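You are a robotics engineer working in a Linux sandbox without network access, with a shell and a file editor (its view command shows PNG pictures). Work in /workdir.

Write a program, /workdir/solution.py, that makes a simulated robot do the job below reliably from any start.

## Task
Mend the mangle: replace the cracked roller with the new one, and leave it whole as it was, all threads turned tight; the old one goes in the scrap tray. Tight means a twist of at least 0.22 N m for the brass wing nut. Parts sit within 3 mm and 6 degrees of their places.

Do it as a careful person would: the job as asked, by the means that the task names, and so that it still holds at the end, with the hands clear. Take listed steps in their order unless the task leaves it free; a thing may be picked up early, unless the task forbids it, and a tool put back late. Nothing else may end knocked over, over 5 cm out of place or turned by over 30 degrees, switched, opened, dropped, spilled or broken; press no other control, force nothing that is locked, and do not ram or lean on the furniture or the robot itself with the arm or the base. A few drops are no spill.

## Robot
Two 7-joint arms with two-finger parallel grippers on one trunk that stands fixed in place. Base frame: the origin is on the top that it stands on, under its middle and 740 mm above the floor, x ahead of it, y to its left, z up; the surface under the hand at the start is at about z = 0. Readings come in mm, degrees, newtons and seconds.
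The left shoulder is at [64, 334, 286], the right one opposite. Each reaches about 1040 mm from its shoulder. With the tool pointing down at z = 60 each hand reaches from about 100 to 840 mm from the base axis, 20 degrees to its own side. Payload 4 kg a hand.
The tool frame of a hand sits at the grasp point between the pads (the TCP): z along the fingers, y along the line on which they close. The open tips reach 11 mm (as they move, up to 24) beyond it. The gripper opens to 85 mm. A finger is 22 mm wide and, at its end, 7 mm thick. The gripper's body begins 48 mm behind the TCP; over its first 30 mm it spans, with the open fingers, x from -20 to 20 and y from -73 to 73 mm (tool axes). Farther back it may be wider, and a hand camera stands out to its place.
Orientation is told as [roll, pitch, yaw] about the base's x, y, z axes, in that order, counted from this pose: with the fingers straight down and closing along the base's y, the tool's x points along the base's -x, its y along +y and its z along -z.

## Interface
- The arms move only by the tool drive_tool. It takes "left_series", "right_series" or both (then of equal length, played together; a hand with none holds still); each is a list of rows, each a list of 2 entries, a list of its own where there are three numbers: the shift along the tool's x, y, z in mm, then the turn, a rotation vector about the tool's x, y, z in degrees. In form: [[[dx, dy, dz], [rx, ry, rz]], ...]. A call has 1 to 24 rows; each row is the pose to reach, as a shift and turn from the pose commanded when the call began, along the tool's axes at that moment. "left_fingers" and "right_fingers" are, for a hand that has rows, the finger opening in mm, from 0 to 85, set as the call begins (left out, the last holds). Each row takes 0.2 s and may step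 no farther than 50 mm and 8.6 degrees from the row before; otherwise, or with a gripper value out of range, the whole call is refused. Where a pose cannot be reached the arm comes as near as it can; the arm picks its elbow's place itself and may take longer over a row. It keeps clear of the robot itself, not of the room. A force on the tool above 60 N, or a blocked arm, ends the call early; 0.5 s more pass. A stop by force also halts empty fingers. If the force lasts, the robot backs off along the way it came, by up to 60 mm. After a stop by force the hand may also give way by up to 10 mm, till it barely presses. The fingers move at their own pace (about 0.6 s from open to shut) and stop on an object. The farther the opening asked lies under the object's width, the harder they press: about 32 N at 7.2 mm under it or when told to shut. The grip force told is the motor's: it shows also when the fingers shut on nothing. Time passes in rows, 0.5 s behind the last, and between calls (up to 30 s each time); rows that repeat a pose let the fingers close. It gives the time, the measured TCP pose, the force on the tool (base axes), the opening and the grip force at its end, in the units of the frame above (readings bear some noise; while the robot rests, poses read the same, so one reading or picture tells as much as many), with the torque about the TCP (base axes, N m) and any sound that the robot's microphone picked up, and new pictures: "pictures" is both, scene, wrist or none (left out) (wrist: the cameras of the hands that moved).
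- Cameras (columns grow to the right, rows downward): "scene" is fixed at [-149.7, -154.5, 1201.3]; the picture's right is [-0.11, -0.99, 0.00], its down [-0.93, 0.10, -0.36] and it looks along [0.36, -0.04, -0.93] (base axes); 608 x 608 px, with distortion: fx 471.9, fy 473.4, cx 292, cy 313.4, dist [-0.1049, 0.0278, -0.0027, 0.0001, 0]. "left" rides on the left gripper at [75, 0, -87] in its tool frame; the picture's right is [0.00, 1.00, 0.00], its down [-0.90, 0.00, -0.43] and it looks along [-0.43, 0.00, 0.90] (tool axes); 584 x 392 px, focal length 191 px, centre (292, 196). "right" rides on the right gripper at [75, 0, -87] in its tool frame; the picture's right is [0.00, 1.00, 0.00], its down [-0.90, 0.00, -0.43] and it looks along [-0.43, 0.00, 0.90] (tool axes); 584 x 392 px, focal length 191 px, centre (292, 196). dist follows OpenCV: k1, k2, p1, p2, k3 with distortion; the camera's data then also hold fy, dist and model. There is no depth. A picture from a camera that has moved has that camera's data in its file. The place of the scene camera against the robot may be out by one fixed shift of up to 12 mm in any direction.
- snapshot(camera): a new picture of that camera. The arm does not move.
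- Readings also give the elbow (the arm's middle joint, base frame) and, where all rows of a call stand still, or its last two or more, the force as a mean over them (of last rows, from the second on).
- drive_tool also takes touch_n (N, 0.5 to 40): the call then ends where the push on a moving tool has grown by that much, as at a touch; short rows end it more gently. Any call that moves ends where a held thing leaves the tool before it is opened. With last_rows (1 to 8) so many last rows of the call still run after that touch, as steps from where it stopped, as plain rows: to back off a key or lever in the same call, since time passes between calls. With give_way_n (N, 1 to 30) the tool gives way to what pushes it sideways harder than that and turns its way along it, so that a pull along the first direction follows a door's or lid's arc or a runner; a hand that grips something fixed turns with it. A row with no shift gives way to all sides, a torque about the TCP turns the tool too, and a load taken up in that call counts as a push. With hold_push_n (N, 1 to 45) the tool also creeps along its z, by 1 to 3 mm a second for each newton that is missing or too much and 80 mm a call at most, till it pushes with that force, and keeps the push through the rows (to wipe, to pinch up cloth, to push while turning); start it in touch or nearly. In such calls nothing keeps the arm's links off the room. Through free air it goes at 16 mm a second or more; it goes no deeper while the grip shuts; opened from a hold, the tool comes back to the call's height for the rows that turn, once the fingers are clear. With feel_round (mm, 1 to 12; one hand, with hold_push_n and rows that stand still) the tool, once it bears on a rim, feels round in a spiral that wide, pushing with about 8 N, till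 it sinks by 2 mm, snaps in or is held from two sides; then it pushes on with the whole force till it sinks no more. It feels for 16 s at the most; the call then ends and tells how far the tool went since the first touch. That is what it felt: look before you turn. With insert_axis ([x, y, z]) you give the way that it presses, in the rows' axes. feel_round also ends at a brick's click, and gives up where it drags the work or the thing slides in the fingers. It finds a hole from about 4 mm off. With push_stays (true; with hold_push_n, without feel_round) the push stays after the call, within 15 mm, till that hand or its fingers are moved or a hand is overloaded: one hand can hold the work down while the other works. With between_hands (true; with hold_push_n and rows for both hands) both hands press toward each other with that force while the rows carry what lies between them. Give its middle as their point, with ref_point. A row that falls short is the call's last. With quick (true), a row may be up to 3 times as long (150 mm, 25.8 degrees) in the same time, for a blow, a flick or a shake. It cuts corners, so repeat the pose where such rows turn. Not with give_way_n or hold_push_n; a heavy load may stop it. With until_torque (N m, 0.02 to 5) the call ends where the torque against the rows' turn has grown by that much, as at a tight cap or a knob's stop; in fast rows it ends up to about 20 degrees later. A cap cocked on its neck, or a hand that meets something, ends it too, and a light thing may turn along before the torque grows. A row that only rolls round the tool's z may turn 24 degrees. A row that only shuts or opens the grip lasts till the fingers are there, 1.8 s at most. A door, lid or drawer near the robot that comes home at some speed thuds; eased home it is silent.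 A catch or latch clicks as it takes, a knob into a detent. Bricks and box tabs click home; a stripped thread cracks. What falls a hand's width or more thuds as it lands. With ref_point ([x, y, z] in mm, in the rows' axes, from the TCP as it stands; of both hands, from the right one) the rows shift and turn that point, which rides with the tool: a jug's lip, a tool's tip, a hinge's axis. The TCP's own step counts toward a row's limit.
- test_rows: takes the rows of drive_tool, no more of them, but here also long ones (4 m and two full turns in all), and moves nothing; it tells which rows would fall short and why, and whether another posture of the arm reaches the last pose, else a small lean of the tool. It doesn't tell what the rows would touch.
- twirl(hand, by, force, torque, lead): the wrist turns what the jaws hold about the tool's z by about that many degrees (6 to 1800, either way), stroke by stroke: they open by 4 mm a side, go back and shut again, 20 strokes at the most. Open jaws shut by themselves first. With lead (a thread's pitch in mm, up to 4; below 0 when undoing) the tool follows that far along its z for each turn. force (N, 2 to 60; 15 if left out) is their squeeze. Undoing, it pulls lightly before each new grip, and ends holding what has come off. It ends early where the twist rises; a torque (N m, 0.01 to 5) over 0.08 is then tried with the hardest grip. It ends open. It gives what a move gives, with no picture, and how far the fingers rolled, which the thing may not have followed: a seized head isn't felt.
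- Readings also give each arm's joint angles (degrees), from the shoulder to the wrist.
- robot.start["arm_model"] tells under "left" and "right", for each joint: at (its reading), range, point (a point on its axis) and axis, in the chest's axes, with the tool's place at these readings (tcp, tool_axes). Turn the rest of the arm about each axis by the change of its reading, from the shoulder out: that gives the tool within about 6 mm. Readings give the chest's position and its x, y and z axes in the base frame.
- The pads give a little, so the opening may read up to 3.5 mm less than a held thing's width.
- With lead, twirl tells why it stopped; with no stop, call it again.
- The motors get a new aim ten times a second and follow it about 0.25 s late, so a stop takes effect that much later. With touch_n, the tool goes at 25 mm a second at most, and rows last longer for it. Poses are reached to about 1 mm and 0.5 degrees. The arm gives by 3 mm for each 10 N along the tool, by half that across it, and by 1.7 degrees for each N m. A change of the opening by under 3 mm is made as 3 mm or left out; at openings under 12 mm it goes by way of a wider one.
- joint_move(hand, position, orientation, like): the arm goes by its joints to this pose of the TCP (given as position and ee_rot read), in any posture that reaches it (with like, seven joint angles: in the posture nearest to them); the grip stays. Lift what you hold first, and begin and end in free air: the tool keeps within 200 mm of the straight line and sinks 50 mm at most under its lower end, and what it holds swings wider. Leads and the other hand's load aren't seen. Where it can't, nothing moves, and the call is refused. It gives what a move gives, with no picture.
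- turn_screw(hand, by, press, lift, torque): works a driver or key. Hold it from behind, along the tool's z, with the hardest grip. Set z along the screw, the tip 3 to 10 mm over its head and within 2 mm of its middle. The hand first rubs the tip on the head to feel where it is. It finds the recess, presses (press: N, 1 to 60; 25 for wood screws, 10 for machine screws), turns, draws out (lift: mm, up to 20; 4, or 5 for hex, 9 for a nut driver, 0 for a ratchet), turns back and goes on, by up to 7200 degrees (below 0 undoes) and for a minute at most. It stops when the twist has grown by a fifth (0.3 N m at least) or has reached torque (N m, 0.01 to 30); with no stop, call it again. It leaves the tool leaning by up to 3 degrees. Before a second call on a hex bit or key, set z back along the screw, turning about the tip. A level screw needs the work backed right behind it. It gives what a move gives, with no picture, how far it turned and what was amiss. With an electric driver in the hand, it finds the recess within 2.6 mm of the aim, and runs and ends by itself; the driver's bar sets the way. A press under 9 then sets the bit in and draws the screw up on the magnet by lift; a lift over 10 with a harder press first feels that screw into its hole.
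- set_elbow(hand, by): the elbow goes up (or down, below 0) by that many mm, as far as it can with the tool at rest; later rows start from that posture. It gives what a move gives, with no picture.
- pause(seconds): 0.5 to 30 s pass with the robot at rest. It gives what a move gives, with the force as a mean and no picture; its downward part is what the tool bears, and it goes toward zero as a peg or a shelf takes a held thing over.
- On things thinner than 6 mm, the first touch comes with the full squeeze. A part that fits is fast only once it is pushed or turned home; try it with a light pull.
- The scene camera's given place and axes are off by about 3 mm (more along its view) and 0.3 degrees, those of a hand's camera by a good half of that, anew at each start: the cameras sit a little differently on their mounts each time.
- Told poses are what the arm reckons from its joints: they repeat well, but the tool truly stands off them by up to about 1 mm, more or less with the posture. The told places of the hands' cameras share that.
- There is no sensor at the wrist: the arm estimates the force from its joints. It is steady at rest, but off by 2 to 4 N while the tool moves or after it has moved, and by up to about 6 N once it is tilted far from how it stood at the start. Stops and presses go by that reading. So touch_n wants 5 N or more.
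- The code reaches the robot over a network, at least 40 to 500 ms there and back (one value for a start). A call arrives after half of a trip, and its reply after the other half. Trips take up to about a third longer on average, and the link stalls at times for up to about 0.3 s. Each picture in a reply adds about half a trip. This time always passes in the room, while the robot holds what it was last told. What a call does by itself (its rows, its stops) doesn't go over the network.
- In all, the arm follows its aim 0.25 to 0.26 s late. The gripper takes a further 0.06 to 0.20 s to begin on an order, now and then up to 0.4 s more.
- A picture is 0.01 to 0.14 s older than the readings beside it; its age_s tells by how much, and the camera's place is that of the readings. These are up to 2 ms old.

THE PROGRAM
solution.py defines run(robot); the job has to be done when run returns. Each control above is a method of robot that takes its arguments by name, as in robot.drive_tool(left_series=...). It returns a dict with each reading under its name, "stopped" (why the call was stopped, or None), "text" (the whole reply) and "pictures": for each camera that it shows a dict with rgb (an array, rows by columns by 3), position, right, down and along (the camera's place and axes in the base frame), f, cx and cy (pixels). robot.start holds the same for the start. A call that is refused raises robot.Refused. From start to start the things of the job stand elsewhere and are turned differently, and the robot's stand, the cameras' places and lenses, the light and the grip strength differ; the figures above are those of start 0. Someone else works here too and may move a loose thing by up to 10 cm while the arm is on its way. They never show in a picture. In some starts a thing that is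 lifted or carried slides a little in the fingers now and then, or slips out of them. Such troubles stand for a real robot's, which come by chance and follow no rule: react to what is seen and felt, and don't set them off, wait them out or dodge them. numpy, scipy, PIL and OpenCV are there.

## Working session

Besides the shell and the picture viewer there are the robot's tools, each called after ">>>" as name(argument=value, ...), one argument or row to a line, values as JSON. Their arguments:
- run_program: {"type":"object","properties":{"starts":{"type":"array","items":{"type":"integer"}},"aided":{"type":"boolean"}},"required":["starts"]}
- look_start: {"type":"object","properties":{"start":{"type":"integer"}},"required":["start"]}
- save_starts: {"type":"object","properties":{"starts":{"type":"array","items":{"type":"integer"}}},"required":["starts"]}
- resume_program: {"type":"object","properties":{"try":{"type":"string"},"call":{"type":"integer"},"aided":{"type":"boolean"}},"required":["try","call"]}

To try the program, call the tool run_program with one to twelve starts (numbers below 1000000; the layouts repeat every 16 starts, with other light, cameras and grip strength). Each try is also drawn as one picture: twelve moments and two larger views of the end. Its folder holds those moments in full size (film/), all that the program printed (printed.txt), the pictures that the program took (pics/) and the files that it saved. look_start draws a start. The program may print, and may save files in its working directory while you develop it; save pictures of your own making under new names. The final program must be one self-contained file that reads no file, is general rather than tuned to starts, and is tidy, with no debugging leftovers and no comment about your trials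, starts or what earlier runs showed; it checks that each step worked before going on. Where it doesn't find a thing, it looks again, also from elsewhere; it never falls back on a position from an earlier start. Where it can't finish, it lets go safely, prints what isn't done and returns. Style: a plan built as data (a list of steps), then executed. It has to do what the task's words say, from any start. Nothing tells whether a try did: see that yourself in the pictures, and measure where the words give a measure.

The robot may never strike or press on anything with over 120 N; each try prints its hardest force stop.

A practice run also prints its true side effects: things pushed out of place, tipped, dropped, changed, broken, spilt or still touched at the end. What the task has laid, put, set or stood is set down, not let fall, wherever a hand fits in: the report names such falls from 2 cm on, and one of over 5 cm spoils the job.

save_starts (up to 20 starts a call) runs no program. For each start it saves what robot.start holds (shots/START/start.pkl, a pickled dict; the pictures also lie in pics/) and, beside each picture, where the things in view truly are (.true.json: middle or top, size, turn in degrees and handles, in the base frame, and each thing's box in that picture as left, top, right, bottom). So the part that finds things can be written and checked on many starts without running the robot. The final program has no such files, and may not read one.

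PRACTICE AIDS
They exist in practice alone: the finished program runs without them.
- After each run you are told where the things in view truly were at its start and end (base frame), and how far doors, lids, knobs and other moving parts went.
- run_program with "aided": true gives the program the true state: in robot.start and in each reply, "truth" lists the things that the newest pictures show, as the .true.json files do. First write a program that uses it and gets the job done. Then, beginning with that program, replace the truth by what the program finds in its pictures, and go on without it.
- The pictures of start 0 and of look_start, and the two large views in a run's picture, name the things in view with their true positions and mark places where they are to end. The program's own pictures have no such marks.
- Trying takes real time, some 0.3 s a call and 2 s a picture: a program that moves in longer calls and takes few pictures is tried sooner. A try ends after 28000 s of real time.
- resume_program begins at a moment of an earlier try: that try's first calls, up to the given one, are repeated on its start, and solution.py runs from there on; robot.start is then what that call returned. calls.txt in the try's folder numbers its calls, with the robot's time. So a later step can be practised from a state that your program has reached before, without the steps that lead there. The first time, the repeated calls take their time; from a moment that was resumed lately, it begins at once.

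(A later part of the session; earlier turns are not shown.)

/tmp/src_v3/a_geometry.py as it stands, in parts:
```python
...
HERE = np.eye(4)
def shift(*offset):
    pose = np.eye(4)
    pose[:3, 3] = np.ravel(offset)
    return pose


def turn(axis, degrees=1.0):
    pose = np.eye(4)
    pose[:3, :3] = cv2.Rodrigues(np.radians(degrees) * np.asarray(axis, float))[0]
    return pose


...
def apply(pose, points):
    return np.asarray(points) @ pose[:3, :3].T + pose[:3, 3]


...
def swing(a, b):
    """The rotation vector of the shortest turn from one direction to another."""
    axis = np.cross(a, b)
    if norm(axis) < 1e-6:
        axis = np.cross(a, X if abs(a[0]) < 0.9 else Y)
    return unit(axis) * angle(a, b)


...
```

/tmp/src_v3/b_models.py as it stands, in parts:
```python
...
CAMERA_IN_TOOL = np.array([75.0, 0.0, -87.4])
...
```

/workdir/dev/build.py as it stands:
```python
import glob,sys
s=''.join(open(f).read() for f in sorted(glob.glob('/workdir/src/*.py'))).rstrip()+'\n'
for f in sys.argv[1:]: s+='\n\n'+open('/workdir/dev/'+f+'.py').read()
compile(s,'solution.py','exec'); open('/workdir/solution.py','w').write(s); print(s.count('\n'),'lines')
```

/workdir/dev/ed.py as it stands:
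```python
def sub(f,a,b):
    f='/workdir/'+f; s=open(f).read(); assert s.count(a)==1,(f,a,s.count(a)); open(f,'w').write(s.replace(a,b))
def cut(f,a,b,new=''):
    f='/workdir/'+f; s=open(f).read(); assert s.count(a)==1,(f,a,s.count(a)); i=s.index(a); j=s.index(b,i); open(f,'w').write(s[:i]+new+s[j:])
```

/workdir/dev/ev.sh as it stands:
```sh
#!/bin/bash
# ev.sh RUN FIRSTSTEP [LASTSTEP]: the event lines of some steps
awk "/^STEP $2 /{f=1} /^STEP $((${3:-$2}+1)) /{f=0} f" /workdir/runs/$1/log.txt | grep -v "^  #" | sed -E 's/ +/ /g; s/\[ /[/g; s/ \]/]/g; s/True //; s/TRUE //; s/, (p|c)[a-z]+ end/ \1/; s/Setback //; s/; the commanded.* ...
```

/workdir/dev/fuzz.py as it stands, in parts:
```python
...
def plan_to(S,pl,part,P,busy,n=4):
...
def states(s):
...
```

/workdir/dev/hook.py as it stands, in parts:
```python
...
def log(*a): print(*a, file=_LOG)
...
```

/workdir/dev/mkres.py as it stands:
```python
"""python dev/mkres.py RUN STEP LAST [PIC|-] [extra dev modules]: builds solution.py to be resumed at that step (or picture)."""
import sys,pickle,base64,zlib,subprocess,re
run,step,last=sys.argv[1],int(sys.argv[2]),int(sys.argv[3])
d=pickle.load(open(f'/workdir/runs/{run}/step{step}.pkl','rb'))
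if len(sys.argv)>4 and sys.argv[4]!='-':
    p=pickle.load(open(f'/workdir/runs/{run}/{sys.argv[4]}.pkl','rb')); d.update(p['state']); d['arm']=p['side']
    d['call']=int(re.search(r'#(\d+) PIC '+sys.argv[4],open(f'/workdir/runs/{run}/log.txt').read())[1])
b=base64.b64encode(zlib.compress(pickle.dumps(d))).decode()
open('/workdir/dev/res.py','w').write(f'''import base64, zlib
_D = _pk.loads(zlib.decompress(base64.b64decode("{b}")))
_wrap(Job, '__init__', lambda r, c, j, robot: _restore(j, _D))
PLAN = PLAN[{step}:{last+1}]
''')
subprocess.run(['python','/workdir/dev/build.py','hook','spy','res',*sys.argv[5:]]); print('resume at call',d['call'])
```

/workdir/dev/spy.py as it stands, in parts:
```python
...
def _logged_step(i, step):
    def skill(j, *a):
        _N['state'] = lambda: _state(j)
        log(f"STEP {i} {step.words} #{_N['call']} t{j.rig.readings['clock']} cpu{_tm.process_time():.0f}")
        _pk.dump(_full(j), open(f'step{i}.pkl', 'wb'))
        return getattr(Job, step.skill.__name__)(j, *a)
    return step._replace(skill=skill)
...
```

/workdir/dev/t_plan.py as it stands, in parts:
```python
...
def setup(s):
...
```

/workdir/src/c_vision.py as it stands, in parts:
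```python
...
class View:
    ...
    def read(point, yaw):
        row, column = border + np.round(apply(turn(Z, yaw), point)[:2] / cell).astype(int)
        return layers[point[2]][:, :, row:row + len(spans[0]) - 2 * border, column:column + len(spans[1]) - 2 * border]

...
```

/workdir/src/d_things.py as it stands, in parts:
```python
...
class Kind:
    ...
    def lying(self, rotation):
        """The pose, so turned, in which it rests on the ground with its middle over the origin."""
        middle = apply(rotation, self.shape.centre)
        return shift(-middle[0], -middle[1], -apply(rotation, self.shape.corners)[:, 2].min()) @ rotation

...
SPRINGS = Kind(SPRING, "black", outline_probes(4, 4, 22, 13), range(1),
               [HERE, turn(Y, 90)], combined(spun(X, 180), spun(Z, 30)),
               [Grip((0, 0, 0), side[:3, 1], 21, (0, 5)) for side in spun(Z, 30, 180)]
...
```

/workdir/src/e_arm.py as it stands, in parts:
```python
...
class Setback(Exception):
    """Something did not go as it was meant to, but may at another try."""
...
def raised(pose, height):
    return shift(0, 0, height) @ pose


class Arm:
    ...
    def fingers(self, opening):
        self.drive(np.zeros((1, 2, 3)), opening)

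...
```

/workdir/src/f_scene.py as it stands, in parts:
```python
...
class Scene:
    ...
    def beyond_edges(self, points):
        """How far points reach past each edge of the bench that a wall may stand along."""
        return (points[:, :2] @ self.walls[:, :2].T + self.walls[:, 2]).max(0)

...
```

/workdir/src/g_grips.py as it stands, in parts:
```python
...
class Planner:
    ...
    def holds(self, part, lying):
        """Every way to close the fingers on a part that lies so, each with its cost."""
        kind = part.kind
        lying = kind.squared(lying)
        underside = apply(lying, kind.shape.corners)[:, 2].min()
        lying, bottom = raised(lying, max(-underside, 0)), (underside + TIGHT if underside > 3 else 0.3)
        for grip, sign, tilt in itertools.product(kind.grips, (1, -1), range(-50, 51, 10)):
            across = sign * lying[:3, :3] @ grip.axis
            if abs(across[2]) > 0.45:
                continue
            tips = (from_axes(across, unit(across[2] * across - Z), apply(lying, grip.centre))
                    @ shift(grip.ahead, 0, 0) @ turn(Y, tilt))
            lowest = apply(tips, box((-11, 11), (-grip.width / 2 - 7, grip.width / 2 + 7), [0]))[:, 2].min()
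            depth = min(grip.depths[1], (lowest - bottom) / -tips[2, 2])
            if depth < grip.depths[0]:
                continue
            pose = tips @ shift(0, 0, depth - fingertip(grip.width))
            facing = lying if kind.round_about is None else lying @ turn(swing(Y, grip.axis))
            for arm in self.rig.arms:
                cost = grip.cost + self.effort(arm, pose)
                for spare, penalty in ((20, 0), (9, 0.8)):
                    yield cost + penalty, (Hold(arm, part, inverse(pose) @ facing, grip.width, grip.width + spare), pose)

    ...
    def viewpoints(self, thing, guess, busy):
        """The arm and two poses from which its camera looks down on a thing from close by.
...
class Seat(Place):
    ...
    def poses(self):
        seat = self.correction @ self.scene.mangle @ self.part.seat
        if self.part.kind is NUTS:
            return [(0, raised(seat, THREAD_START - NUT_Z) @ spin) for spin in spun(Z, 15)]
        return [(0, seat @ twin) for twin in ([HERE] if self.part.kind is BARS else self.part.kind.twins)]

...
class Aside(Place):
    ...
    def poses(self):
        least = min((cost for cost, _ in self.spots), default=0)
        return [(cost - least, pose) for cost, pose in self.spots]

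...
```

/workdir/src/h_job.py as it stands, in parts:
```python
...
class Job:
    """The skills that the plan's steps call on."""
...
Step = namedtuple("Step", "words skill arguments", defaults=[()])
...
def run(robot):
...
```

```bash
cd /workdir && cat > /tmp/e5.py <<'EOF'
exec(open('/workdir/dev/ed.py').read())
T='src/d_things.py'; G='src/g_grips.py'
sub(G,'turn(swing(Y, grip.axis))','turn(swing(Y, grip.axis) * kind.round_about)')
sub(T,'[HERE, turn(Y, 90)], combined','[HERE, turn(Y, 90), turn(Y, -90)], combined')
EOF
python /tmp/e5.py; cat > /tmp/p6.py <<'EOF'
import sys; sys.path.insert(0,'/workdir/dev')
from fuzz import *
rig,S,pl=setup(14); poses=[x for x in states(14) if x[0]=='block, crank end'][0][2]
for name,xy,R in (('block, crank end',(596,-451),turn(X,180)),('block, crank end',(450,-451),turn(X,90)),('wing nut, crank end',(595,-451),HERE),('spring, crank end',(595,-451),turn(Z,90)@turn(Y,90)),('spring, crank end',(170,-673),turn(Y,-90)),('spring, crank end',(250,-935),turn(Z,30)@turn(Y,90)),('block, crank end',(-80,-150),turn(X,90))):
    for k,p in poses.items(): S.things[k].pose=p
    t=S.things[name]; t.pose=shift(*xy,0)@t.kind.lying(R); S.overhang=0; t0=time.time()
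    vp=pl.viewpoints(t,t.pose,None); print(name,xy,vp and [(apply(p,CAMERA_IN_TOOL)-[*xy,0]).round() for p in vp[1]],f'{time.time()-t0:.1f}s',end=' ')
    S.overhang=S.beyond_edges(apply(t.pose,t.kind.shape.corners)).clip(0,30)
    print(plan_to(S,pl,t,Seat,None,6),f'{time.time()-t0:.1f}s')
EOF
python /tmp/p6.py & python dev/t_plan.py 1 2 3 2>&1 | cut -c1-150 > /tmp/tp.txt; wait; cat /tmp/tp.txt
```

```text
block, crank end (596, -451) [array([-44.,  84., 211.]), array([-69.,  12., 224.])] 0.3s ['r32:50>40', 'r32:50>40'] 23.5s
block, crank end (450, -451) [array([  5., 110., 185.]), array([  35., -110.,  185.])] 0.0s ['r49:40>50', 'r32:0>0'] 8.5s
wing nut, crank end (595, -451) [array([-57.,  71., 205.]), array([-67.,   0., 218.])] 0.3s ['r15:20>20', 'r15:0>0'] 3.8s
spring, crank end (595, -451) [array([-88.,  21., 204.]), array([-53., -40., 217.])] 0.3s ['r30:40>40', 'r21:50>40'] 7.7s
spring, crank end (170, -673) [array([ 26., -21., 171.]), array([-46., -14., 171.])] 0.0s ['r21:10>80'] 0.9s
spring, crank end (250, -935) [array([ 32.,  85., 204.]), array([-33.,  57., 217.])] 0.2s ['NOGRIP'] 0.7s
block, crank end (-80, -150) [array([110.,  -5., 185.]), array([-110.,  -35.,  185.])] 0.2s ['NOWAY'] 22.5s
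== 1 [0, -70]
sprc As r 196 r 41 [ 197 -340 182][191 3 -1 10] -> [ 370 -327 34][315 80 -10 2] c0.7 up76 58 h258 1.0s
bloc As r 178 r 52 [ 194 -343 157][214 -39 19 23] -> [ 350 -603 31][517 -34 17 25] c2.2 up94 58 h251 5.9s
crae Sc r 222 r 54 [ 194 -189 137][236 35 -6 8] -> [ 128 -562 38][262 62 -9 5] c0.9 up100 52 h237 1.5s
bloc Se r 92 r 52 [ 350 -603 31][517 -34 17 25] -> [ 194 -343 157][214 -39 19 23] c2.6 up58 94 h189 1.9s
sprc Se r 88 r 41 [ 370 -327 34][315 80 -10 2] -> [ 197 -340 182][191 3 -1 10] c0.8 up58 76 h92 1.1s
crae Sc r 163 r 54 [ 128 -562 38][262 62 -9 5] -> [ 128 -562 38][262 62 -9 5] c0.9 up52 52 h90 1.1s
== 2 [70, -20]
newe Se r 159 r 65 [ 74 138 34][469 -62 0 0] -> [246 142 137][507 21 0 0] c0.0 up58 100 h192 1.4s
== 3 [0, -70]
crae Sc r 222 r 65 [ 248 -293 137][255 81 2 12] -> [ 174 -661 38][350 70 0 0] c1.8 up94 52 h250 1.6s
```

```bash
cd /workdir && python dev/build.py hook spy && python dev/mock.py 14 0.02 2>&1 | tail -n 2; cat > dev/rep.py <<'EOF'
PLAN = [_logged_step(30, Step("block", Job.bring, ["block, crank end", Seat]))]
EOF
python dev/mkres.py 022_start30 9 9 v046 rep
```

```text
1860 lines
The mangle is mended.
510 calls 1075 s
1869 lines
resume at call 363
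```

>>> resume_program(
  try="022_start30",
  call=363,
)

```text
start 30: the program ran to its end; ended at 778 s after 76 calls; force stops 0; side effects: none; picture: runs/023_start30/film.png
truly, at the start (base frame, mm): new roller middle [113.0, -147.0, 23.0], turned 87.0 degrees; pressure bar middle [245.0, -250.0, 186.0], turned -90.0 degrees; bearing block middle [245.0, -119.0, 137.0], turned 90.0 degrees; coil spring middle [245.0, -109.0, 163.0], turned -90.0 degrees; bearing block middle [245.0, -380.0, 137.0], turned -90.0 degrees; coil spring middle [245.0, -391.0, 163.0], turned -90.0 degrees; brass wing nut middle [245.0, -109.0, 204.0], turned -90.0 degrees; brass wing nut middle [245.0, -391.0, 204.0], turned -90.0 degrees; cracked roller middle [245.0, -250.0, 126.0], turned -90.0 degrees; mangle scrap top [170.0, -610.0, 4.0], turned -90.0 degrees; mangle leaflet middle [458.0, 113.0, 133.0], turned -95.0 degrees; table mangle crank middle [245.0, -282.0, 74.0], turned to 0.0 degrees (shut 0.0, open 360.0)
truly, at the end (base frame, mm): new roller middle [113.0, -147.0, 23.0], turned 87.0 degrees; pressure bar middle [251.0, -769.0, 8.0], turned 179.0 degrees; bearing block middle [411.0, -572.0, 11.0], turned -90.0 degrees; coil spring middle [430.0, -309.0, 15.0], turned -88.0 degrees; bearing block middle [245.0, -380.0, 137.0], turned -90.0 degrees; coil spring middle [453.0, -376.0, 15.0], turned 83.0 degrees; brass wing nut middle [430.0, -229.0, 11.0], turned -90.0 degrees; brass wing nut middle [390.0, -491.0, 11.0], turned -119.0 degrees; cracked roller middle [245.0, -250.0, 126.0], turned -90.0 degrees; mangle scrap top [170.0, -610.0, 4.0], turned -90.0 degrees; table mangle crank middle [245.0, -282.0, 74.0], turned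 to 0.0 degrees (shut 0.0, open 360.0); scrap tray middle [170.0, -610.0, 14.0], turned -90.0 degrees; scrubbing brush middle [540.0, -670.0, 21.0], turned -75.0 degrees
truly, parts that move: table mangle crank turns from 0 (shut) to 360 (open) degrees: 0 at the start, 0 to 0 on the way, 0 at the end
The mangle is mended.
```

```bash
cd /workdir && bash dev/ev.sh 023_start30 30; python dev/mkres.py 022_start35 13 13
```

```text
STEP 30 block #363 t635.1 cpu1
ID block c False q0.0 max0.07 n7 [390.6 -447. 0.] yaw -89.8 tilt 0.0 
ID block c q0.57 max0.61 n7 [605.9 -450.5 22.] yaw -1.9 tilt 180.0 
TAKE block c right w32 [581.9 -449.7 23.6] polar [306.6 -21.4 23.6 19.6 16.7 -47.1] #386
PUT block c Aside #393
HOLD q0.58 slid0.64 d[-0.8 0.2 3.3] r[0. -0. -0.1] 
LOWER block c high -0.9 off [0.7 -0.]
ID block c q0.56 max0.56 n12 [44.3 -849.9 13.6] yaw 179.7 tilt 90.0 
TAKE block c right w32 [15.2 -849.7 37.8] polar [590.2 -118.5 37.8 118.2 44. 23.7] #411
PUT block c Seat #417
HOLD q0.5 slid0.51 d[-0.8 -0. 0.5] r[-0. -0. -0.2] 
STUDS [-0.4 -0.3]
LOWER block c high 0.6 off [0.5 -0.7]
ID block c q0.64 max0.64 n1 [245.2 -390.5 126.] yaw -89.9 tilt 0.0 
1866 lines
resume at call 472
```

>>> resume_program(
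  try="022_start35",
  call=472,
)

```text
start 35: the program ran to its end; ended at 1139 s after 58 calls; force stops 0; side effects: none; picture: runs/024_start35/film.png
truly, at the start (base frame, mm): new roller middle [184.0, -48.0, 28.0], turned -1.0 degrees; pressure bar middle [245.0, -300.0, 186.0], turned -90.0 degrees; bearing block middle [245.0, -169.0, 137.0], turned 90.0 degrees; coil spring middle [245.0, -159.0, 163.0], turned -90.0 degrees; bearing block middle [245.0, -431.0, 137.0], turned -90.0 degrees; brass wing nut middle [245.0, -159.0, 204.0], turned -90.0 degrees; brass wing nut middle [245.0, -441.0, 204.0], turned -90.0 degrees; cracked roller middle [245.0, -300.0, 126.0], turned -90.0 degrees; mangle scrap top [170.0, -660.0, 4.0], turned -90.0 degrees; mangle leaflet middle [449.0, 70.0, 133.0], turned -84.0 degrees; table mangle crank middle [245.0, -333.0, 74.0], turned to 0.0 degrees (shut 0.0, open 360.0)
truly, at the end (base frame, mm): new roller middle [244.0, -300.0, 126.0], turned -90.0 degrees; pressure bar middle [250.0, -810.0, 8.0], turned 0.0 degrees; bearing block middle [189.0, 151.0, 11.0], turned 150.0 degrees; coil spring middle [450.0, -351.0, 15.0], turned -151.0 degrees; bearing block middle [244.0, -430.0, 137.0], turned -90.0 degrees; brass wing nut middle [430.0, -269.0, 11.0], turned 151.0 degrees; brass wing nut middle [416.0, -512.0, 11.0], turned -100.0 degrees; cracked roller middle [169.0, -659.0, 26.0], turned 180.0 degrees; mangle scrap top [170.0, -660.0, 4.0], turned -90.0 degrees; table mangle crank middle [245.0, -333.0, 74.0], turned to 0.0 degrees (shut 0.0, open 360.0); scrap tray middle [170.0, -660.0, 14.0], turned -90.0 degrees; roller rest middle [185.0, -8.0, 6.0], turned -91.0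 degrees
truly, parts that move: table mangle crank turns from 0 (shut) to 360 (open) degrees: 0 at the start, 0 to 0 on the way, 0 at the end
The mangle is mended.
```

```bash
cd /workdir && bash dev/ev.sh 024_start35 13
```

```text
STEP 13 refit the block c #472 t1003.9 cpu1
ID block c q0.51 max0.61 n7 [405.1 -529.6 16.] yaw 83.7 tilt 90.0 
TAKE block c right w49 [385.7 -538.2 28.8] polar [257.3 -48. 28.8 -138.3 19.9 -22.4] #480
PUT block c Aside #488
HOLD q0.68 slid0.66 d[-1.2 -0.1 1.1] r[-0. -0. -0.1] 
LOWER block c high -0.2 off [0.2 0.]
ID block c q0.56 max0.56 n12 [459.1 -455.6 -0.] yaw -30.6 tilt 0.0 
TAKE block c right w32 [451.4 -451. 34.6] polar [409.7 -17.2 34.6 -13.4 0. -0.] #508
PUT block c Seat #513
HOLD q0.68 slid0.69 d[-0.6 0. 0.6] r[-0. 0. -0.3] 
STUDS [-0.7 0.6]
LOWER block c high 0.1 off [-0.4 0.3]
ID block c q0.58 max0.6 n7 [244.5 -440.1 126.] yaw -90.3 tilt 0.0 
```

```bash
cd /workdir && cat > dev/stress.py <<'EOF'
# ---- practice only: lets parts fall on purpose, to exercise the recovery
import random as _rnd
_R = {'n': 0}
def print(*a):
    log('PRINT', *a)
    if not a[0].startswith('Trying'): _sys.stdout.write(' '.join(a)[:110] + f" drops {_R['n']}\n")
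_cross = Job.cross
def _dropping(j, arm, goal, opening=None):
    rng = _R.setdefault('rng', _rnd.Random(int(_tm.time() * 1000)))
    h = j.hold
    if h and h.firm and _R.get('last') is not h and _R['n'] < 7:
        _R['last'] = h
        if rng.random() < 0.33:
            up, across, down = j.planner.way(arm, goal, arm.opening, h)
            way = up[::2] + across; k = rng.randrange(len(way)); _R['n'] += 1
            arm.run(way[:k]); arm.run(way[k:k + 3], fingers=h.width + 10)
            log(f'DROP {h.part.name} at {way[k][:3, 3]}'); arm.fingers(0)
            raise Setback('dropped')
    return _cross(j, arm, goal, opening)
Job.cross = _dropping
EOF
cat > /tmp/e6.py <<'EOF'
exec(open('/workdir/dev/ed.py').read())
sub('dev/stress.py','way = up[::2] + across','way = up[::-1][::2][::-1] + across')
EOF
python /tmp/e6.py; python dev/build.py hook spy stress && python dev/mock.py 4 2>&1 | tail -n 3; grep -c DROP /tmp/mock4/log.txt; grep -A12 CRASH /tmp/mock4/log.txt | tail
```

```text
1882 lines
    def log(*a): print(*a, file=_LOG)
                 ~~~~~^^^^^^^^^^^^^^^
TypeError: print() got an unexpected keyword argument 'file'
0
```

```bash
cd /workdir && sed -i 's/^def log(\*a): print(\*a, file=_LOG)/def log(*a, _print=print): _print(*a, file=_LOG)/' dev/hook.py && python dev/build.py hook spy stress && python dev/mock.py 4 2>&1 | tail -n 3; grep -c DROP /tmp/mock4/log.txt; grep -A12 CRASH /tmp/mock4/log.txt | tail
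```

```text
1882 lines
    if not a[0].startswith('Trying'): _sys.stdout.write(' '.join(a)[:110] + f" drops {_R['n']}\n")
           ^^^^^^^^^^^^^^^
AttributeError: 'int' object has no attribute 'startswith'
1
```

```bash
cd /workdir && grep -E "DROP|PRINT|^!!" /tmp/mock4/log.txt | cut -c1-160; grep -c ^PUT /tmp/mock4/log.txt; sed -i "s/if not a\[0\].startswith('Trying'): _sys.stdout.write(' '.join(a)/if not str(a[0]).startswith('Trying'): _sys.stdout.write(' '.join(map(str, a))/" dev/stress.py; python dev/build.py hook spy stress
```

```text
DROP wing nut, plain end at [ 243.8 -108.4  253.9]
!! put: Setback dropped
PRINT Trying again with the wing nut, plain end: dropped
PRINT Trying again with the wing nut, plain end: no grip reaches it
PRINT Trying again with the wing nut, plain end: no grip reaches it
PRINT Trying again with the wing nut, plain end: no grip reaches it
PRINT Trying again with the wing nut, plain end: no grip reaches it
PRINT Trying again with the wing nut, plain end: no grip reaches it
PRINT Trying again with the wing nut, plain end: no grip reaches it
PRINT Trying again with the wing nut, plain end: no grip reaches it
PRINT Trying again with the wing nut, plain end: no grip reaches it
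PRINT Trying again with the wing nut, plain end: no grip reaches it
PRINT Trying again with the wing nut, plain end: no grip reaches it
PRINT Trying again with the wing nut, plain end: no grip reaches it
PRINT Stopped: the wing nut, plain end could not be brought to its place. Not done: take off the wing nut, plain end; take off the wing nut, crank end; take off
PRINT 95 calls 167 s
1
1882 lines
```

```bash
cd /workdir && grep -E "^ID" /tmp/mock4/log.txt | cut -c1-160 | head -5; cat > /tmp/p7.py <<'EOF'
import sys; sys.path.insert(0,'/workdir/dev')
from fuzz import *
rig,S,pl=setup(4); t=S.things['wing nut, plain end']; T0=t.pose
for z in (0,7.6,12):
  for yaw in (0,45,90):
    t.pose=raised(T0,z)@turn(Z,yaw); print(z,yaw,plan_to(S,pl,t,Aside,None))
EOF
python /tmp/p7.py
```

```text
ID new roller True q0.7 max0.7 n1 [225.5  64.7  27.5] yaw 18.5 tilt 0.0 
ID wing nut, plain end True q0.7 max0.7 n6 [ 243.9 -108.4  194. ] yaw 90.1 tilt 0.0 
ID wing nut, plain end True q0.38 max0.66 n6 [ 274.9 -124.2    6. ] yaw 91.9 tilt 0.0 
ID wing nut, plain end True q0.66 max0.66 n6 [ 274.9 -124.2    6. ] yaw 91.9 tilt 0.0 
ID wing nut, plain end True q0.66 max0.66 n6 [ 274.9 -124.2    6. ] yaw 91.9 tilt 0.0 
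0 0 ['r15:0>0']
0 45 ['r15:0>0']
0 90 ['r15:0>0']
7.6 0 ['r15:0>0']
7.6 45 ['r15:0>0']
7.6 90 ['l15:0>0']
12 0 ['r15:0>0']
12 45 ['r15:0>0']
12 90 ['l15:0>0']
```

>>> run_program(
  starts=[0,1,2,3,4,5,6,7,8,10,13,15],
  aided=true,
)

```text
start 0: the program ran to its end; ended at 1197 s after 639 calls; force stops 0; side effects: none; picture: runs/025_start0/film.png
truly, at the start (base frame, mm): new roller middle [237.0, -59.0, 23.0], turned -178.0 degrees; pressure bar middle [245.0, -250.0, 186.0], turned -90.0 degrees; bearing block middle [245.0, -119.0, 137.0], turned 90.0 degrees; bearing block middle [245.0, -380.0, 137.0], turned -90.0 degrees; brass wing nut middle [245.0, -109.0, 204.0], turned -90.0 degrees; brass wing nut middle [245.0, -391.0, 204.0], turned -90.0 degrees; cracked roller middle [245.0, -250.0, 126.0], turned -90.0 degrees; mangle scrap top [170.0, -610.0, 4.0], turned -90.0 degrees; mangle leaflet middle [476.0, 173.0, 133.0], turned -90.0 degrees; table mangle crank middle [245.0, -282.0, 74.0], turned to 0.0 degrees (shut 0.0, open 360.0)
truly, at the end (base frame, mm): new roller middle [237.0, -59.0, 23.0], turned -178.0 degrees; pressure bar middle [473.0, -309.0, 8.0], turned -91.0 degrees; bearing block middle [369.0, -731.0, 11.0], turned -150.0 degrees; coil spring middle [70.0, 151.0, 15.0], turned -90.0 degrees; bearing block middle [149.0, -751.0, 11.0], turned 180.0 degrees; coil spring middle [435.0, -566.0, 15.0], turned -141.0 degrees; brass wing nut middle [69.0, -151.0, 11.0], turned -180.0 degrees; brass wing nut middle [409.0, -458.0, 8.0], turned -157.0 degrees; cracked roller middle [177.0, -625.0, 26.0], turned -3.0 degrees; mangle scrap top [175.0, -625.0, 4.0], turned -93.0 degrees
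truly, parts that move: table mangle crank turns from 0 (shut) to 360 (open) degrees: 0 at the start, -0.2 to 0 on the way, -0.2 at the end
Stopped: the cracked roller could not be brought to its place. Not done: lay the cracked roller in the scrap t drops 7

start 1: the program ran to its end; ended at 477 s after 297 calls; force stops 0; side effects: none; picture: runs/025_start1/film.png
truly, at the start (base frame, mm): new roller middle [78.0, 104.0, 28.0], turned 7.0 degrees; pressure bar middle [195.0, -200.0, 186.0], turned -90.0 degrees; bearing block middle [195.0, -69.0, 137.0], turned 90.0 degrees; coil spring middle [195.0, -59.0, 163.0], turned -90.0 degrees; bearing block middle [195.0, -330.0, 137.0], turned -90.0 degrees; coil spring middle [195.0, -341.0, 163.0], turned -90.0 degrees; brass wing nut middle [195.0, -59.0, 204.0], turned -90.0 degrees; brass wing nut middle [195.0, -341.0, 204.0], turned -90.0 degrees; cracked roller middle [195.0, -200.0, 126.0], turned -90.0 degrees; mangle scrap top [120.0, -560.0, 4.0], turned -90.0 degrees; mangle leaflet middle [382.0, 183.0, 133.0], turned -93.0 degrees
truly, at the end (base frame, mm): 
truly, parts that move: table mangle crank turns from 0 (shut) to 360 (open) degrees: 0 at the start, 0 to 0 on the way, 0 at the end
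Stopped: the spring, crank end could not be brought to its place. Not done: take off the spring, crank end; ta drops 2

start 2: the program ran to its end; ended at 1671 s after 957 calls; force stops 0; side effects: none; picture: runs/025_start2/film.png
truly, at the start (base frame, mm): new roller middle [81.0, 142.0, 23.0], turned -153.0 degrees; pressure bar middle [245.0, 150.0, 186.0], turned -90.0 degrees; bearing block middle [245.0, 281.0, 137.0], turned 90.0 degrees; bearing block middle [245.0, 20.0, 137.0], turned -90.0 degrees; brass wing nut middle [245.0, 291.0, 204.0], turned -90.0 degrees; brass wing nut middle [245.0, 9.0, 204.0], turned -90.0 degrees; cracked roller middle [245.0, 150.0, 126.0], turned -90.0 degrees; mangle scrap top [170.0, -210.0, 4.0], turned -90.0 degrees; table mangle crank middle [245.0, 118.0, 74.0], turned to 0.0 degrees (shut 0.0, open 360.0)
truly, at the end (base frame, mm): new roller middle [246.0, 150.0, 126.0], turned -90.0 degrees; pressure bar middle [245.0, 150.0, 186.0], turned -90.0 degrees; bearing block middle [246.0, 280.0, 137.0], turned 90.0 degrees; coil spring middle [245.0, 8.0, 163.0], turned -39.0 degrees; bearing block middle [246.0, 20.0, 137.0], turned -90.0 degrees; brass wing nut middle [408.0, 157.0, 7.0], turned 50.0 degrees; brass wing nut middle [245.0, 9.0, 204.0], turned -16.0 degrees; cracked roller middle [168.0, -209.0, 26.0], turned 0.0 degrees; mangle scrap top [170.0, -210.0, 4.0], turned -90.0 degrees
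truly, parts that move: table mangle crank turns from 0 (shut) to 360 (open) degrees: 0 at the start, 0 to 0 on the way, -0 at the end
Stopped: the wing nut, plain end could not be brought to its place. Not done: refit the wing nut, plain end; s drops 6

start 3: the program ran to its end; ended at 1169 s after 667 calls; force stops 0; side effects: none; picture: runs/025_start3/film.png
truly, at the start (base frame, mm): new roller middle [184.0, -48.0, 28.0], turned -1.0 degrees; pressure bar middle [245.0, -300.0, 186.0], turned -90.0 degrees; bearing block middle [245.0, -169.0, 137.0], turned 90.0 degrees; coil spring middle [245.0, -159.0, 163.0], turned -90.0 degrees; bearing block middle [245.0, -431.0, 137.0], turned -90.0 degrees; coil spring middle [245.0, -441.0, 163.0], turned -90.0 degrees; brass wing nut middle [245.0, -159.0, 204.0], turned -90.0 degrees; brass wing nut middle [245.0, -441.0, 204.0], turned -90.0 degrees; cracked roller middle [245.0, -300.0, 126.0], turned -90.0 degrees; mangle scrap top [170.0, -660.0, 4.0], turned -90.0 degrees; mangle leaflet middle [449.0, 70.0, 133.0], turned -84.0 degrees; table mangle crank middle [245.0, -333.0, 74.0], turned to 0.0 degrees (shut 0.0, open 360.0); roller rest middle [185.0, -9.0, 6.0], turned -91.0 degrees
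truly, at the end (base frame, mm): new roller middle [245.0, -300.0, 126.0], turned -90.0 degrees; pressure bar middle [250.0, -810.0, 8.0], turned 0.0 degrees; bearing block middle [245.0, -169.0, 137.0], turned 90.0 degrees; coil spring middle [45.0, -250.0, 10.0], turned -35.0 degrees; bearing block middle [246.0, -431.0, 137.0], turned -90.0 degrees; coil spring middle [244.0, -442.0, 163.0], turned -114.0 degrees; brass wing nut middle [166.0, -144.0, 8.0], turned -166.0 degrees; brass wing nut middle [410.0, -451.0, 11.0], turned -119.0 degrees; cracked roller middle [170.0, -661.0, 26.0], turned -180.0 degrees; mangle scrap top [170.0, -660.0, 4.0], turned -90.0 degrees; table mangle crank middle [245.0, -333.0, 74.0], turned to 0.0 degrees (shut 0.0, open 360.0); roller rest middle [185.0, -8.0, 6.0], turned -91.0 degrees
truly, parts that move: table mangle crank turns from 0 (shut) to 360 (open) degrees: 0 at the start, 0 to 0 on the way, 0 at the end
Stopped: the spring, plain end could not be brought to its place. Not done: refit the spring, plain end; refit drops 5

start 4: the program ran to its end; ended at 1378 s after 792 calls; force stops 0; side effects: none; picture: runs/025_start4/film.png
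truly, at the start (base frame, mm): new roller middle [227.0, 64.0, 28.0], turned 19.0 degrees; pressure bar middle [245.0, -250.0, 186.0], turned -90.0 degrees; bearing block middle [245.0, -119.0, 137.0], turned 90.0 degrees; coil spring middle [245.0, -109.0, 163.0], turned -90.0 degrees; bearing block middle [245.0, -381.0, 137.0], turned -90.0 degrees; coil spring middle [245.0, -391.0, 163.0], turned -90.0 degrees; brass wing nut middle [245.0, -109.0, 204.0], turned -90.0 degrees; brass wing nut middle [245.0, -391.0, 204.0], turned -90.0 degrees; cracked roller middle [245.0, -250.0, 126.0], turned -90.0 degrees; mangle scrap top [170.0, -610.0, 4.0], turned -90.0 degrees; mangle leaflet middle [474.0, 50.0, 133.0], turned -93.0 degrees; table mangle crank middle [245.0, -283.0, 74.0], turned to 0.0 degrees (shut 0.0, open 360.0)
truly, at the end (base frame, mm): new roller middle [245.0, -250.0, 126.0], turned 90.0 degrees; pressure bar middle [245.0, -250.0, 186.0], turned -90.0 degrees; bearing block middle [244.0, -120.0, 137.0], turned 90.0 degrees; coil spring middle [245.0, -109.0, 163.0], turned -99.0 degrees; bearing block middle [246.0, -381.0, 137.0], turned -90.0 degrees; coil spring middle [245.0, -391.0, 163.0], turned 68.0 degrees; brass wing nut middle [245.0, -109.0, 204.0], turned -19.0 degrees; brass wing nut middle [245.0, -391.0, 204.0], turned -103.0 degrees; cracked roller middle [171.0, -612.0, 26.0], turned 180.0 degrees; mangle scrap top [170.0, -610.0, 4.0], turned -90.0 degrees
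truly, parts that move: table mangle crank turns from 0 (shut) to 360 (open) degrees: 0 at the start, 0 to 0 on the way, 0 at the end
The mangle is mended. drops 2

start 5: the program ran to its end; ended at 999 s after 638 calls; force stops 0; side effects: mangle old was dropped, not set down; picture: runs/025_start5/film.png
truly, at the start (base frame, mm): new roller middle [206.0, -15.0, 28.0], turned -30.0 degrees; pressure bar middle [195.0, -300.0, 186.0], turned -90.0 degrees; bearing block middle [195.0, -169.0, 137.0], turned 90.0 degrees; coil spring middle [195.0, -159.0, 163.0], turned -90.0 degrees; bearing block middle [195.0, -431.0, 137.0], turned -90.0 degrees; coil spring middle [195.0, -441.0, 163.0], turned -90.0 degrees; brass wing nut middle [195.0, -159.0, 204.0], turned -90.0 degrees; brass wing nut middle [195.0, -441.0, 204.0], turned -90.0 degrees; cracked roller middle [195.0, -300.0, 126.0], turned -90.0 degrees; mangle scrap top [120.0, -660.0, 4.0], turned -90.0 degrees; mangle leaflet middle [439.0, 69.0, 133.0], turned -89.0 degrees; table mangle crank middle [195.0, -333.0, 74.0], turned to 0.0 degrees (shut 0.0, open 360.0); roller rest middle [226.0, 19.0, 6.0], turned -120.0 degrees
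truly, at the end (base frame, mm): new roller middle [206.0, -15.0, 28.0], turned -31.0 degrees; pressure bar middle [521.0, -433.0, 8.0], turned -105.0 degrees; bearing block middle [178.0, -59.0, 16.0], turned 133.0 degrees; coil spring middle [130.0, 151.0, 15.0], turned -59.0 degrees; bearing block middle [273.0, -400.0, 11.0], turned -88.0 degrees; coil spring middle [390.0, -653.0, 10.0], turned -149.0 degrees; brass wing nut middle [366.0, -173.0, 8.0], turned -132.0 degrees; brass wing nut middle [320.0, -546.0, 11.0], turned -27.0 degrees; cracked roller middle [192.0, -997.0, 23.0], turned -2.0 degrees; mangle scrap top [108.0, -654.0, 4.0], turned -90.0 degrees; table mangle crank middle [195.0, -333.0, 74.0], turned to 0.0 degrees (shut 0.0, open 360.0)
truly, parts that move: table mangle crank turns from 0 (shut) to 360 (open) degrees: 0 at the start, 0 to 0 on the way, 0 at the end
Stopped: the cracked roller is nowhere to be seen. Not done: lay the cracked roller in the scrap tray; fit the drops 7

start 6: the program ran to its end; ended at 2691 s after 1737 calls; force stops 0; side effects: mangle wing0 on the floor; picture: runs/025_start6/film.png
truly, at the start (base frame, mm): new roller middle [226.0, -55.0, 23.0], turned 178.0 degrees; pressure bar middle [245.0, -250.0, 186.0], turned -90.0 degrees; bearing block middle [245.0, -119.0, 137.0], turned 90.0 degrees; coil spring middle [245.0, -109.0, 163.0], turned -90.0 degrees; bearing block middle [245.0, -381.0, 137.0], turned -90.0 degrees; coil spring middle [245.0, -391.0, 163.0], turned -90.0 degrees; brass wing nut middle [245.0, -109.0, 204.0], turned -90.0 degrees; brass wing nut middle [245.0, -391.0, 204.0], turned -90.0 degrees; cracked roller middle [245.0, -250.0, 126.0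], turned -90.0 degrees; mangle scrap top [170.0, -610.0, 4.0], turned -90.0 degrees; mangle leaflet middle [438.0, 220.0, 133.0], turned -90.0 degrees; table mangle crank middle [245.0, -283.0, 74.0], turned to 0.0 degrees (shut 0.0, open 360.0)
truly, at the end (base frame, mm): new roller middle [246.0, -250.0, 126.0], turned -90.0 degrees; pressure bar middle [244.0, -249.0, 186.0], turned -90.0 degrees; bearing block middle [245.0, -120.0, 137.0], turned 90.0 degrees; coil spring middle [244.0, -109.0, 163.0], turned -51.0 degrees; bearing block middle [244.0, -380.0, 137.0], turned -90.0 degrees; coil spring middle [245.0, -391.0, 163.0], turned -156.0 degrees; brass wing nut middle [245.0, -391.0, 204.0], turned -108.0 degrees; cracked roller middle [170.0, -620.0, 27.0], turned 180.0 degrees; mangle scrap top [169.0, -611.0, 4.0], turned -90.0 degrees; mangle leaflet middle [438.0, 220.0, 133.0], turned -90.0 degrees
truly, parts that move: table mangle crank turns from 0 (shut) to 360 (open) degrees: 0 at the start, -3.1 to 0 on the way, -3.1 at the end
Stopped: the wing nut, plain end is nowhere to be seen. Not done: refit the wing nut, plain end; see that the  drops 3

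start 7: the program ran to its end; ended at 1765 s after 982 calls; force stops 0; side effects: none; picture: runs/025_start7/film.png
truly, at the start (base frame, mm): new roller middle [93.0, 110.0, 28.0], turned 4.0 degrees; pressure bar middle [195.0, -200.0, 186.0], turned -90.0 degrees; bearing block middle [195.0, -69.0, 137.0], turned 90.0 degrees; coil spring middle [195.0, -59.0, 163.0], turned -90.0 degrees; bearing block middle [195.0, -331.0, 137.0], turned -90.0 degrees; coil spring middle [195.0, -341.0, 163.0], turned -90.0 degrees; brass wing nut middle [195.0, -59.0, 204.0], turned -90.0 degrees; brass wing nut middle [195.0, -341.0, 204.0], turned -90.0 degrees; cracked roller middle [195.0, -200.0, 126.0], turned -90.0 degrees; mangle scrap top [120.0, -560.0, 4.0], turned -90.0 degrees; table mangle crank middle [195.0, -233.0, 74.0], turned to 0.0 degrees (shut 0.0, open 360.0); mangle leaflet middle [361.0, 242.0, 133.0], turned -87.0 degrees
truly, at the end (base frame, mm): new roller middle [195.0, -200.0, 126.0], turned -90.0 degrees; pressure bar middle [195.0, -200.0, 186.0], turned -90.0 degrees; bearing block middle [195.0, -69.0, 137.0], turned 89.0 degrees; coil spring middle [195.0, -58.0, 163.0], turned -156.0 degrees; bearing block middle [196.0, -331.0, 137.0], turned -90.0 degrees; coil spring middle [194.0, -342.0, 163.0], turned 121.0 degrees; brass wing nut middle [195.0, -59.0, 204.0], turned 105.0 degrees; brass wing nut middle [195.0, -341.0, 204.0], turned -86.0 degrees; cracked roller middle [121.0, -560.0, 26.0], turned 180.0 degrees; mangle scrap top [120.0, -560.0, 4.0], turned -90.0 degrees; mangle leaflet middle [361.0, 242.0, 133.0], turned -87.0 degrees; scrap tray middle [120.0, -560.0, 14.0], turned -90.0 degrees
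truly, parts that move: table mangle crank turns from 0 (shut) to 360 (open) degrees: 0 at the start, 0 to 0 on the way, 0 at the end
The mangle is mended. drops 7

start 8: the program ran to its end; ended at 1534 s after 845 calls; force stops 0; side effects: none; picture: runs/025_start8/film.png
truly, at the start (base frame, mm): new roller middle [209.0, -36.0, 23.0], turned -173.0 degrees; pressure bar middle [195.0, -250.0, 186.0], turned -90.0 degrees; bearing block middle [195.0, -119.0, 137.0], turned 90.0 degrees; coil spring middle [195.0, -109.0, 163.0], turned -90.0 degrees; bearing block middle [195.0, -380.0, 137.0], turned -90.0 degrees; brass wing nut middle [195.0, -109.0, 204.0], turned -90.0 degrees; brass wing nut middle [195.0, -391.0, 204.0], turned -90.0 degrees; cracked roller middle [195.0, -250.0, 126.0], turned -90.0 degrees; mangle scrap top [120.0, -610.0, 4.0], turned -90.0 degrees; mangle leaflet middle [415.0, 220.0, 133.0], turned -89.0 degrees; table mangle crank middle [195.0, -282.0, 74.0], turned to 0.0 degrees (shut 0.0, open 360.0)
truly, at the end (base frame, mm): new roller middle [195.0, -251.0, 126.0], turned 90.0 degrees; pressure bar middle [194.0, -250.0, 186.0], turned -90.0 degrees; bearing block middle [195.0, -119.0, 137.0], turned 91.0 degrees; coil spring middle [195.0, -108.0, 163.0], turned -94.0 degrees; bearing block middle [195.0, -381.0, 137.0], turned -90.0 degrees; brass wing nut middle [195.0, -109.0, 204.0], turned -72.0 degrees; brass wing nut middle [195.0, -391.0, 204.0], turned 68.0 degrees; cracked roller middle [120.0, -608.0, 26.0], turned 180.0 degrees; mangle scrap top [120.0, -610.0, 4.0], turned -90.0 degrees; mangle leaflet middle [415.0, 220.0, 133.0], turned -89.0 degrees; table mangle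 crank middle [195.0, -282.0, 74.0], turned to 0.0 degrees (shut 0.0, open 360.0)
truly, parts that move: table mangle crank turns from 0 (shut) to 360 (open) degrees: 0 at the start, 0 to 0 on the way, 0 at the end
The mangle is mended. drops 4

start 10: the program ran to its end; ended at 722 s after 448 calls; force stops 2, the hardest at 60 N; side effects: none; picture: runs/025_start10/film.png
truly, at the start (base frame, mm): new roller middle [220.0, 73.0, 28.0], turned -27.0 degrees; pressure bar middle [245.0, -250.0, 186.0], turned -90.0 degrees; bearing block middle [245.0, -119.0, 137.0], turned 90.0 degrees; coil spring middle [245.0, -109.0, 163.0], turned -90.0 degrees; bearing block middle [245.0, -380.0, 137.0], turned -90.0 degrees; coil spring middle [245.0, -391.0, 163.0], turned -90.0 degrees; brass wing nut middle [245.0, -109.0, 204.0], turned -90.0 degrees; brass wing nut middle [245.0, -391.0, 204.0], turned -90.0 degrees; cracked roller middle [245.0, -250.0, 126.0], turned -90.0 degrees; mangle scrap top [170.0, -610.0, 4.0], turned -90.0 degrees; mangle leaflet middle [495.0, 186.0, 133.0], turned -91.0 degrees; table mangle crank middle [245.0, -282.0, 74.0], turned to 0.0 degrees (shut 0.0, open 360.0)
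truly, at the end (base frame, mm): new roller middle [220.0, 73.0, 28.0], turned -27.0 degrees; pressure bar middle [326.0, -215.0, 8.0], turned -91.0 degrees; bearing block middle [362.0, -35.0, 11.0], turned -2.0 degrees; coil spring middle [377.0, 20.0, 10.0], turned -179.0 degrees; bearing block middle [431.0, -310.0, 11.0], turned 90.0 degrees; coil spring middle [431.0, -391.0, 15.0], turned 89.0 degrees; brass wing nut middle [514.0, -272.0, 8.0], turned -143.0 degrees; brass wing nut middle [440.0, -492.0, 11.0], turned -53.0 degrees; cracked roller middle [244.0, -252.0, 126.0], turned -90.0 degrees; mangle scrap top [170.0, -610.0, 4.0], turned -90.0 degrees
truly, parts that move: table mangle crank turns from 0 (shut) to 360 (open) degrees: 0 at the start, 0 to 0 on the way, 0 at the end
Stopped: the cracked roller could not be brought to its place. Not done: lay the cracked roller in the scrap t drops 6

start 13: the program ran to its end; ended at 730 s after 487 calls; force stops 0; side effects: none; picture: runs/025_start13/film.png
truly, at the start (base frame, mm): new roller middle [183.0, 66.0, 28.0], turned 31.0 degrees; pressure bar middle [245.0, -250.0, 186.0], turned -90.0 degrees; bearing block middle [245.0, -119.0, 137.0], turned 90.0 degrees; coil spring middle [245.0, -109.0, 163.0], turned -90.0 degrees; bearing block middle [245.0, -381.0, 137.0], turned -90.0 degrees; coil spring middle [245.0, -391.0, 163.0], turned -90.0 degrees; brass wing nut middle [245.0, -109.0, 204.0], turned -90.0 degrees; brass wing nut middle [245.0, -391.0, 204.0], turned -90.0 degrees; cracked roller middle [245.0, -250.0, 126.0], turned -90.0 degrees; mangle scrap top [170.0, -610.0, 4.0], turned -90.0 degrees; mangle leaflet middle [453.0, 147.0,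 133.0], turned -88.0 degrees; table mangle crank middle [245.0, -283.0, 74.0], turned to 0.0 degrees (shut 0.0, open 360.0)
truly, at the end (base frame, mm): new roller middle [183.0, 66.0, 28.0], turned 31.0 degrees; pressure bar middle [431.0, -410.0, 8.0], turned -90.0 degrees; bearing block middle [245.0, -119.0, 137.0], turned 90.0 degrees; coil spring middle [245.0, -108.0, 163.0], turned -124.0 degrees; bearing block middle [245.0, -381.0, 137.0], turned -90.0 degrees; coil spring middle [245.0, -391.0, 163.0], turned -90.0 degrees; brass wing nut middle [410.0, -190.0, 11.0], turned -60.0 degrees; brass wing nut middle [359.0, -441.0, 11.0], turned -104.0 degrees; cracked roller middle [245.0, -250.0, 126.0], turned -90.0 degrees; mangle scrap top [170.0, -610.0, 4.0], turned -90.0 degrees
truly, parts that move: table mangle crank turns from 0 (shut) to 360 (open) degrees: 0 at the start, 0 to 0 on the way, 0 at the end
Stopped: the spring, plain end is nowhere to be seen. Not done: take off the spring, plain end; take off the s drops 1

start 15: the program ran to its end; ended at 1210 s after 688 calls; force stops 0; side effects: mangle block0 on the floor; picture: runs/025_start15/film.png
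truly, at the start (base frame, mm): new roller middle [255.0, 98.0, 28.0], turned -23.0 degrees; pressure bar middle [245.0, -200.0, 186.0], turned -90.0 degrees; bearing block middle [245.0, -69.0, 137.0], turned 90.0 degrees; bearing block middle [245.0, -330.0, 137.0], turned -90.0 degrees; brass wing nut middle [245.0, -59.0, 204.0], turned -90.0 degrees; brass wing nut middle [245.0, -341.0, 204.0], turned -90.0 degrees; cracked roller middle [245.0, -200.0, 126.0], turned -90.0 degrees; mangle scrap top [170.0, -560.0, 4.0], turned -90.0 degrees; mangle leaflet middle [499.0, 200.0, 133.0], turned -90.0 degrees; table mangle crank middle [245.0, -232.0, 74.0], turned to 0.0 degrees (shut 0.0, open 360.0)
truly, at the end (base frame, mm): new roller middle [245.0, -200.0, 126.0], turned 90.0 degrees; pressure bar middle [251.0, -731.0, 8.0], turned -180.0 degrees; bearing block middle [-359.0, 489.0, -729.0], turned 19.0 degrees; coil spring middle [430.0, -229.0, 15.0], turned -93.0 degrees; bearing block middle [245.0, -330.0, 137.0], turned -91.0 degrees; coil spring middle [411.0, -330.0, 15.0], turned 88.0 degrees; brass wing nut middle [410.0, -151.0, 11.0], turned -89.0 degrees; brass wing nut middle [411.0, -411.0, 11.0], turned -120.0 degrees; cracked roller middle [171.0, -562.0, 26.0], turned -180.0 degrees; mangle scrap top [170.0, -560.0, 4.0], turned -90.0 degrees; roller rest middle [270.0, 133.0, 6.0], turned -113.0 degrees
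truly, parts that move: table mangle crank turns from 0 (shut) to 360 (open) degrees: 0 at the start, 0 to 0 on the way, 0 at the end
Stopped: the block, plain end is nowhere to be seen. Not done: refit the block, plain end; refit the spring, c drops 1
```

```bash
cd /workdir; cat > dev/tail.sh <<'EOF'
#!/bin/bash
# tail.sh RUN N: the first N event lines of the last step
s=$(grep "^STEP" /workdir/runs/$1/log.txt | tail -1 | cut -d' ' -f2); echo "== $1"
bash /workdir/dev/ev.sh $1 $s | grep -v "^PRINT.*dropped\|^!! put: dropped\|^STUDS" | sed -E 's/PRINT Trying again with the [a-z ]+:/>/; s/ polar//' | head -$2
EOF
bash dev/tail.sh 025_start0 22; bash dev/tail.sh 025_start1 14;  bash dev/tail.sh 025_start13 14
```

```text
== 025_start0
STEP 11 lay the cracked roller in the scrap tray #374 t721.7 cpu56
ID cracked roller q0.72 max0.72 n1 [244.5 -249.6 125.5] yaw 90.0 tilt 0.0 err [-0.5 0.4 -0.5] yaw -90.0 tilt 0
TAKE cracked roller right w45 [244.5 -241.6 137.] [204.5 25.6 137. 64.4 0. -0.] #380
PUT cracked roller ScrapTray #385
DROP cracked roller at [379.4 -323.8 198.]
ID cracked roller q0.0 max0.68 n4 [393.1 -341.1 22.5] yaw 65.9 tilt 0.0 err [0.1 0.9 -0.5] yaw -114.0 tilt 101
ID cracked roller q0.66 max0.66 n1 [393.4 -341.3 22.5] yaw 65.9 tilt 0.0 err [0.4 0.7 -0.5] yaw -114.0 tilt 101
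TAKE cracked roller right w45 [396.6 -334. 34.] [336.5 -0.7 34. 66.5 0. -0.] #402
PUT cracked roller ScrapTray #407
DROP cracked roller at [287.9 -547.7 90.7]
ID cracked roller q0.0 max0.65 n4 [267.9 -520.6 22.5] yaw 17.8 tilt 0.0 err [-0.1 1.4 -0.5] yaw -162.0 tilt 47
ID cracked roller q0.71 max0.71 n1 [268.1 -520.7 22.5] yaw 17.9 tilt 0.0 err [0.1 1.3 -0.5] yaw -162.0 tilt 47
TAKE cracked roller right w45 [291.9 -513. 34.] [295.3 -38.3 34. 56.2 0. -0.] #424
PUT cracked roller ScrapTray #429
DROP cracked roller at [282.5 -527.3 91.9]
ID cracked roller q0.0 max0.66 n4 [260.3 -520. 22.5] yaw 14.6 tilt 0.0 err [0.3 1. -0.5] yaw -165.0 tilt 85
ID cracked roller q0.68 max0.68 n1 [260.6 -520.3 22.5] yaw 14.6 tilt 0.0 err [0.6 0.7 -0.5] yaw -165.0 tilt 85
TAKE cracked roller right w45 [284.8 -514. 34.] [290.4 -39.3 34. 53.9 0. -0.] #446
!! take: stopped in row 9 (right hand): the force on the tool changed by as much as was asked
> stopped in row 9 (right hand): the force on the tool changed by as much as was asked
ID cracked roller q0.45 max0.67 n4 [289.2 -513.1 22.5] yaw 11.0 tilt 0.0 err [0.2 0.9 0.5] yaw -169.0 tilt 129
TAKE cracked roller right w45 [281.3 -514.6 34.] [288.1 -39.9 34. -129.1 0. -0.] #457
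== 025_start1
STEP 7 take off the spring c #297 t476.9 cpu45
!! locate: Stuck there is no clear way
> there is no clear way
!! locate: Stuck there is no clear way
> there is no clear way
!! locate: Stuck there is no clear way
> there is no clear way
!! locate: Stuck there is no clear way
> there is no clear way
!! locate: Stuck there is no clear way
> there is no clear way
!! locate: Stuck there is no clear way
> there is no clear way
!! locate: Stuck there is no clear way
== 025_start13
STEP 6 take off the spring p #265 t420.9 cpu37
ID spring p q0.57 max0.57 n12 [243.9 -108.8 163.] yaw 90.1 tilt 0.0 err [-1.1 0.2 0.] yaw -90.0 tilt 0
TAKE spring p left w21 [243.9 -108.8 181.8] [475.6 -67.3 181.8 -22.7 0. -0.] #272
PUT spring p Aside #282
DROP spring p at [243.6 -109. 257.9]
ID spring p False q0.0 max0.2 n12 [207. -74.3 15.] yaw 90.0 tilt 0.0 err [-38. 33.7 -148.] yaw -124.0 tilt 0
ID spring p False q0.0 max0.06 n12 [207. -74.3 15.] yaw 90.0 tilt 0.0 err [-38. 33.7 -148.] yaw -124.0 tilt 0
ID spring p False q0.05 max0.2 n7 [207. -74.3 15.] yaw 90.0 tilt 0.0 err [-38. 33.7 -148.] yaw -124.0 tilt 0
ID spring p False q0.02 max0.26 n12 [207. -74.3 15.] yaw 90.0 tilt 0.0 err [-38. 33.7 -148.] yaw -124.0 tilt 0
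ID spring p False q0.11 max0.15 n12 [207. -74.3 15.] yaw 90.0 tilt 0.0 err [-38. 33.7 -148.] yaw -124.0 tilt 0
ID spring p False q0.07 max0.21 n12 [207. -74.3 15.] yaw 90.0 tilt 0.0 err [-38. 33.7 -148.] yaw -124.0 tilt 0
ID spring p False q0.25 max0.25 n12 [207. -74.3 15.] yaw 90.0 tilt 0.0 err [-38. 33.7 -148.] yaw -124.0 tilt 0
ID spring p False q0.21 max0.21 n12 [207. -74.3 15.] yaw 90.0 tilt 0.0 err [-38. 33.7 -148.] yaw -124.0 tilt 0
ID spring p False q0.23 max0.23 n12 [207. -74.3 15.] yaw 90.0 tilt 0.0 err [-38. 33.7 -148.] yaw -124.0 tilt 0
```

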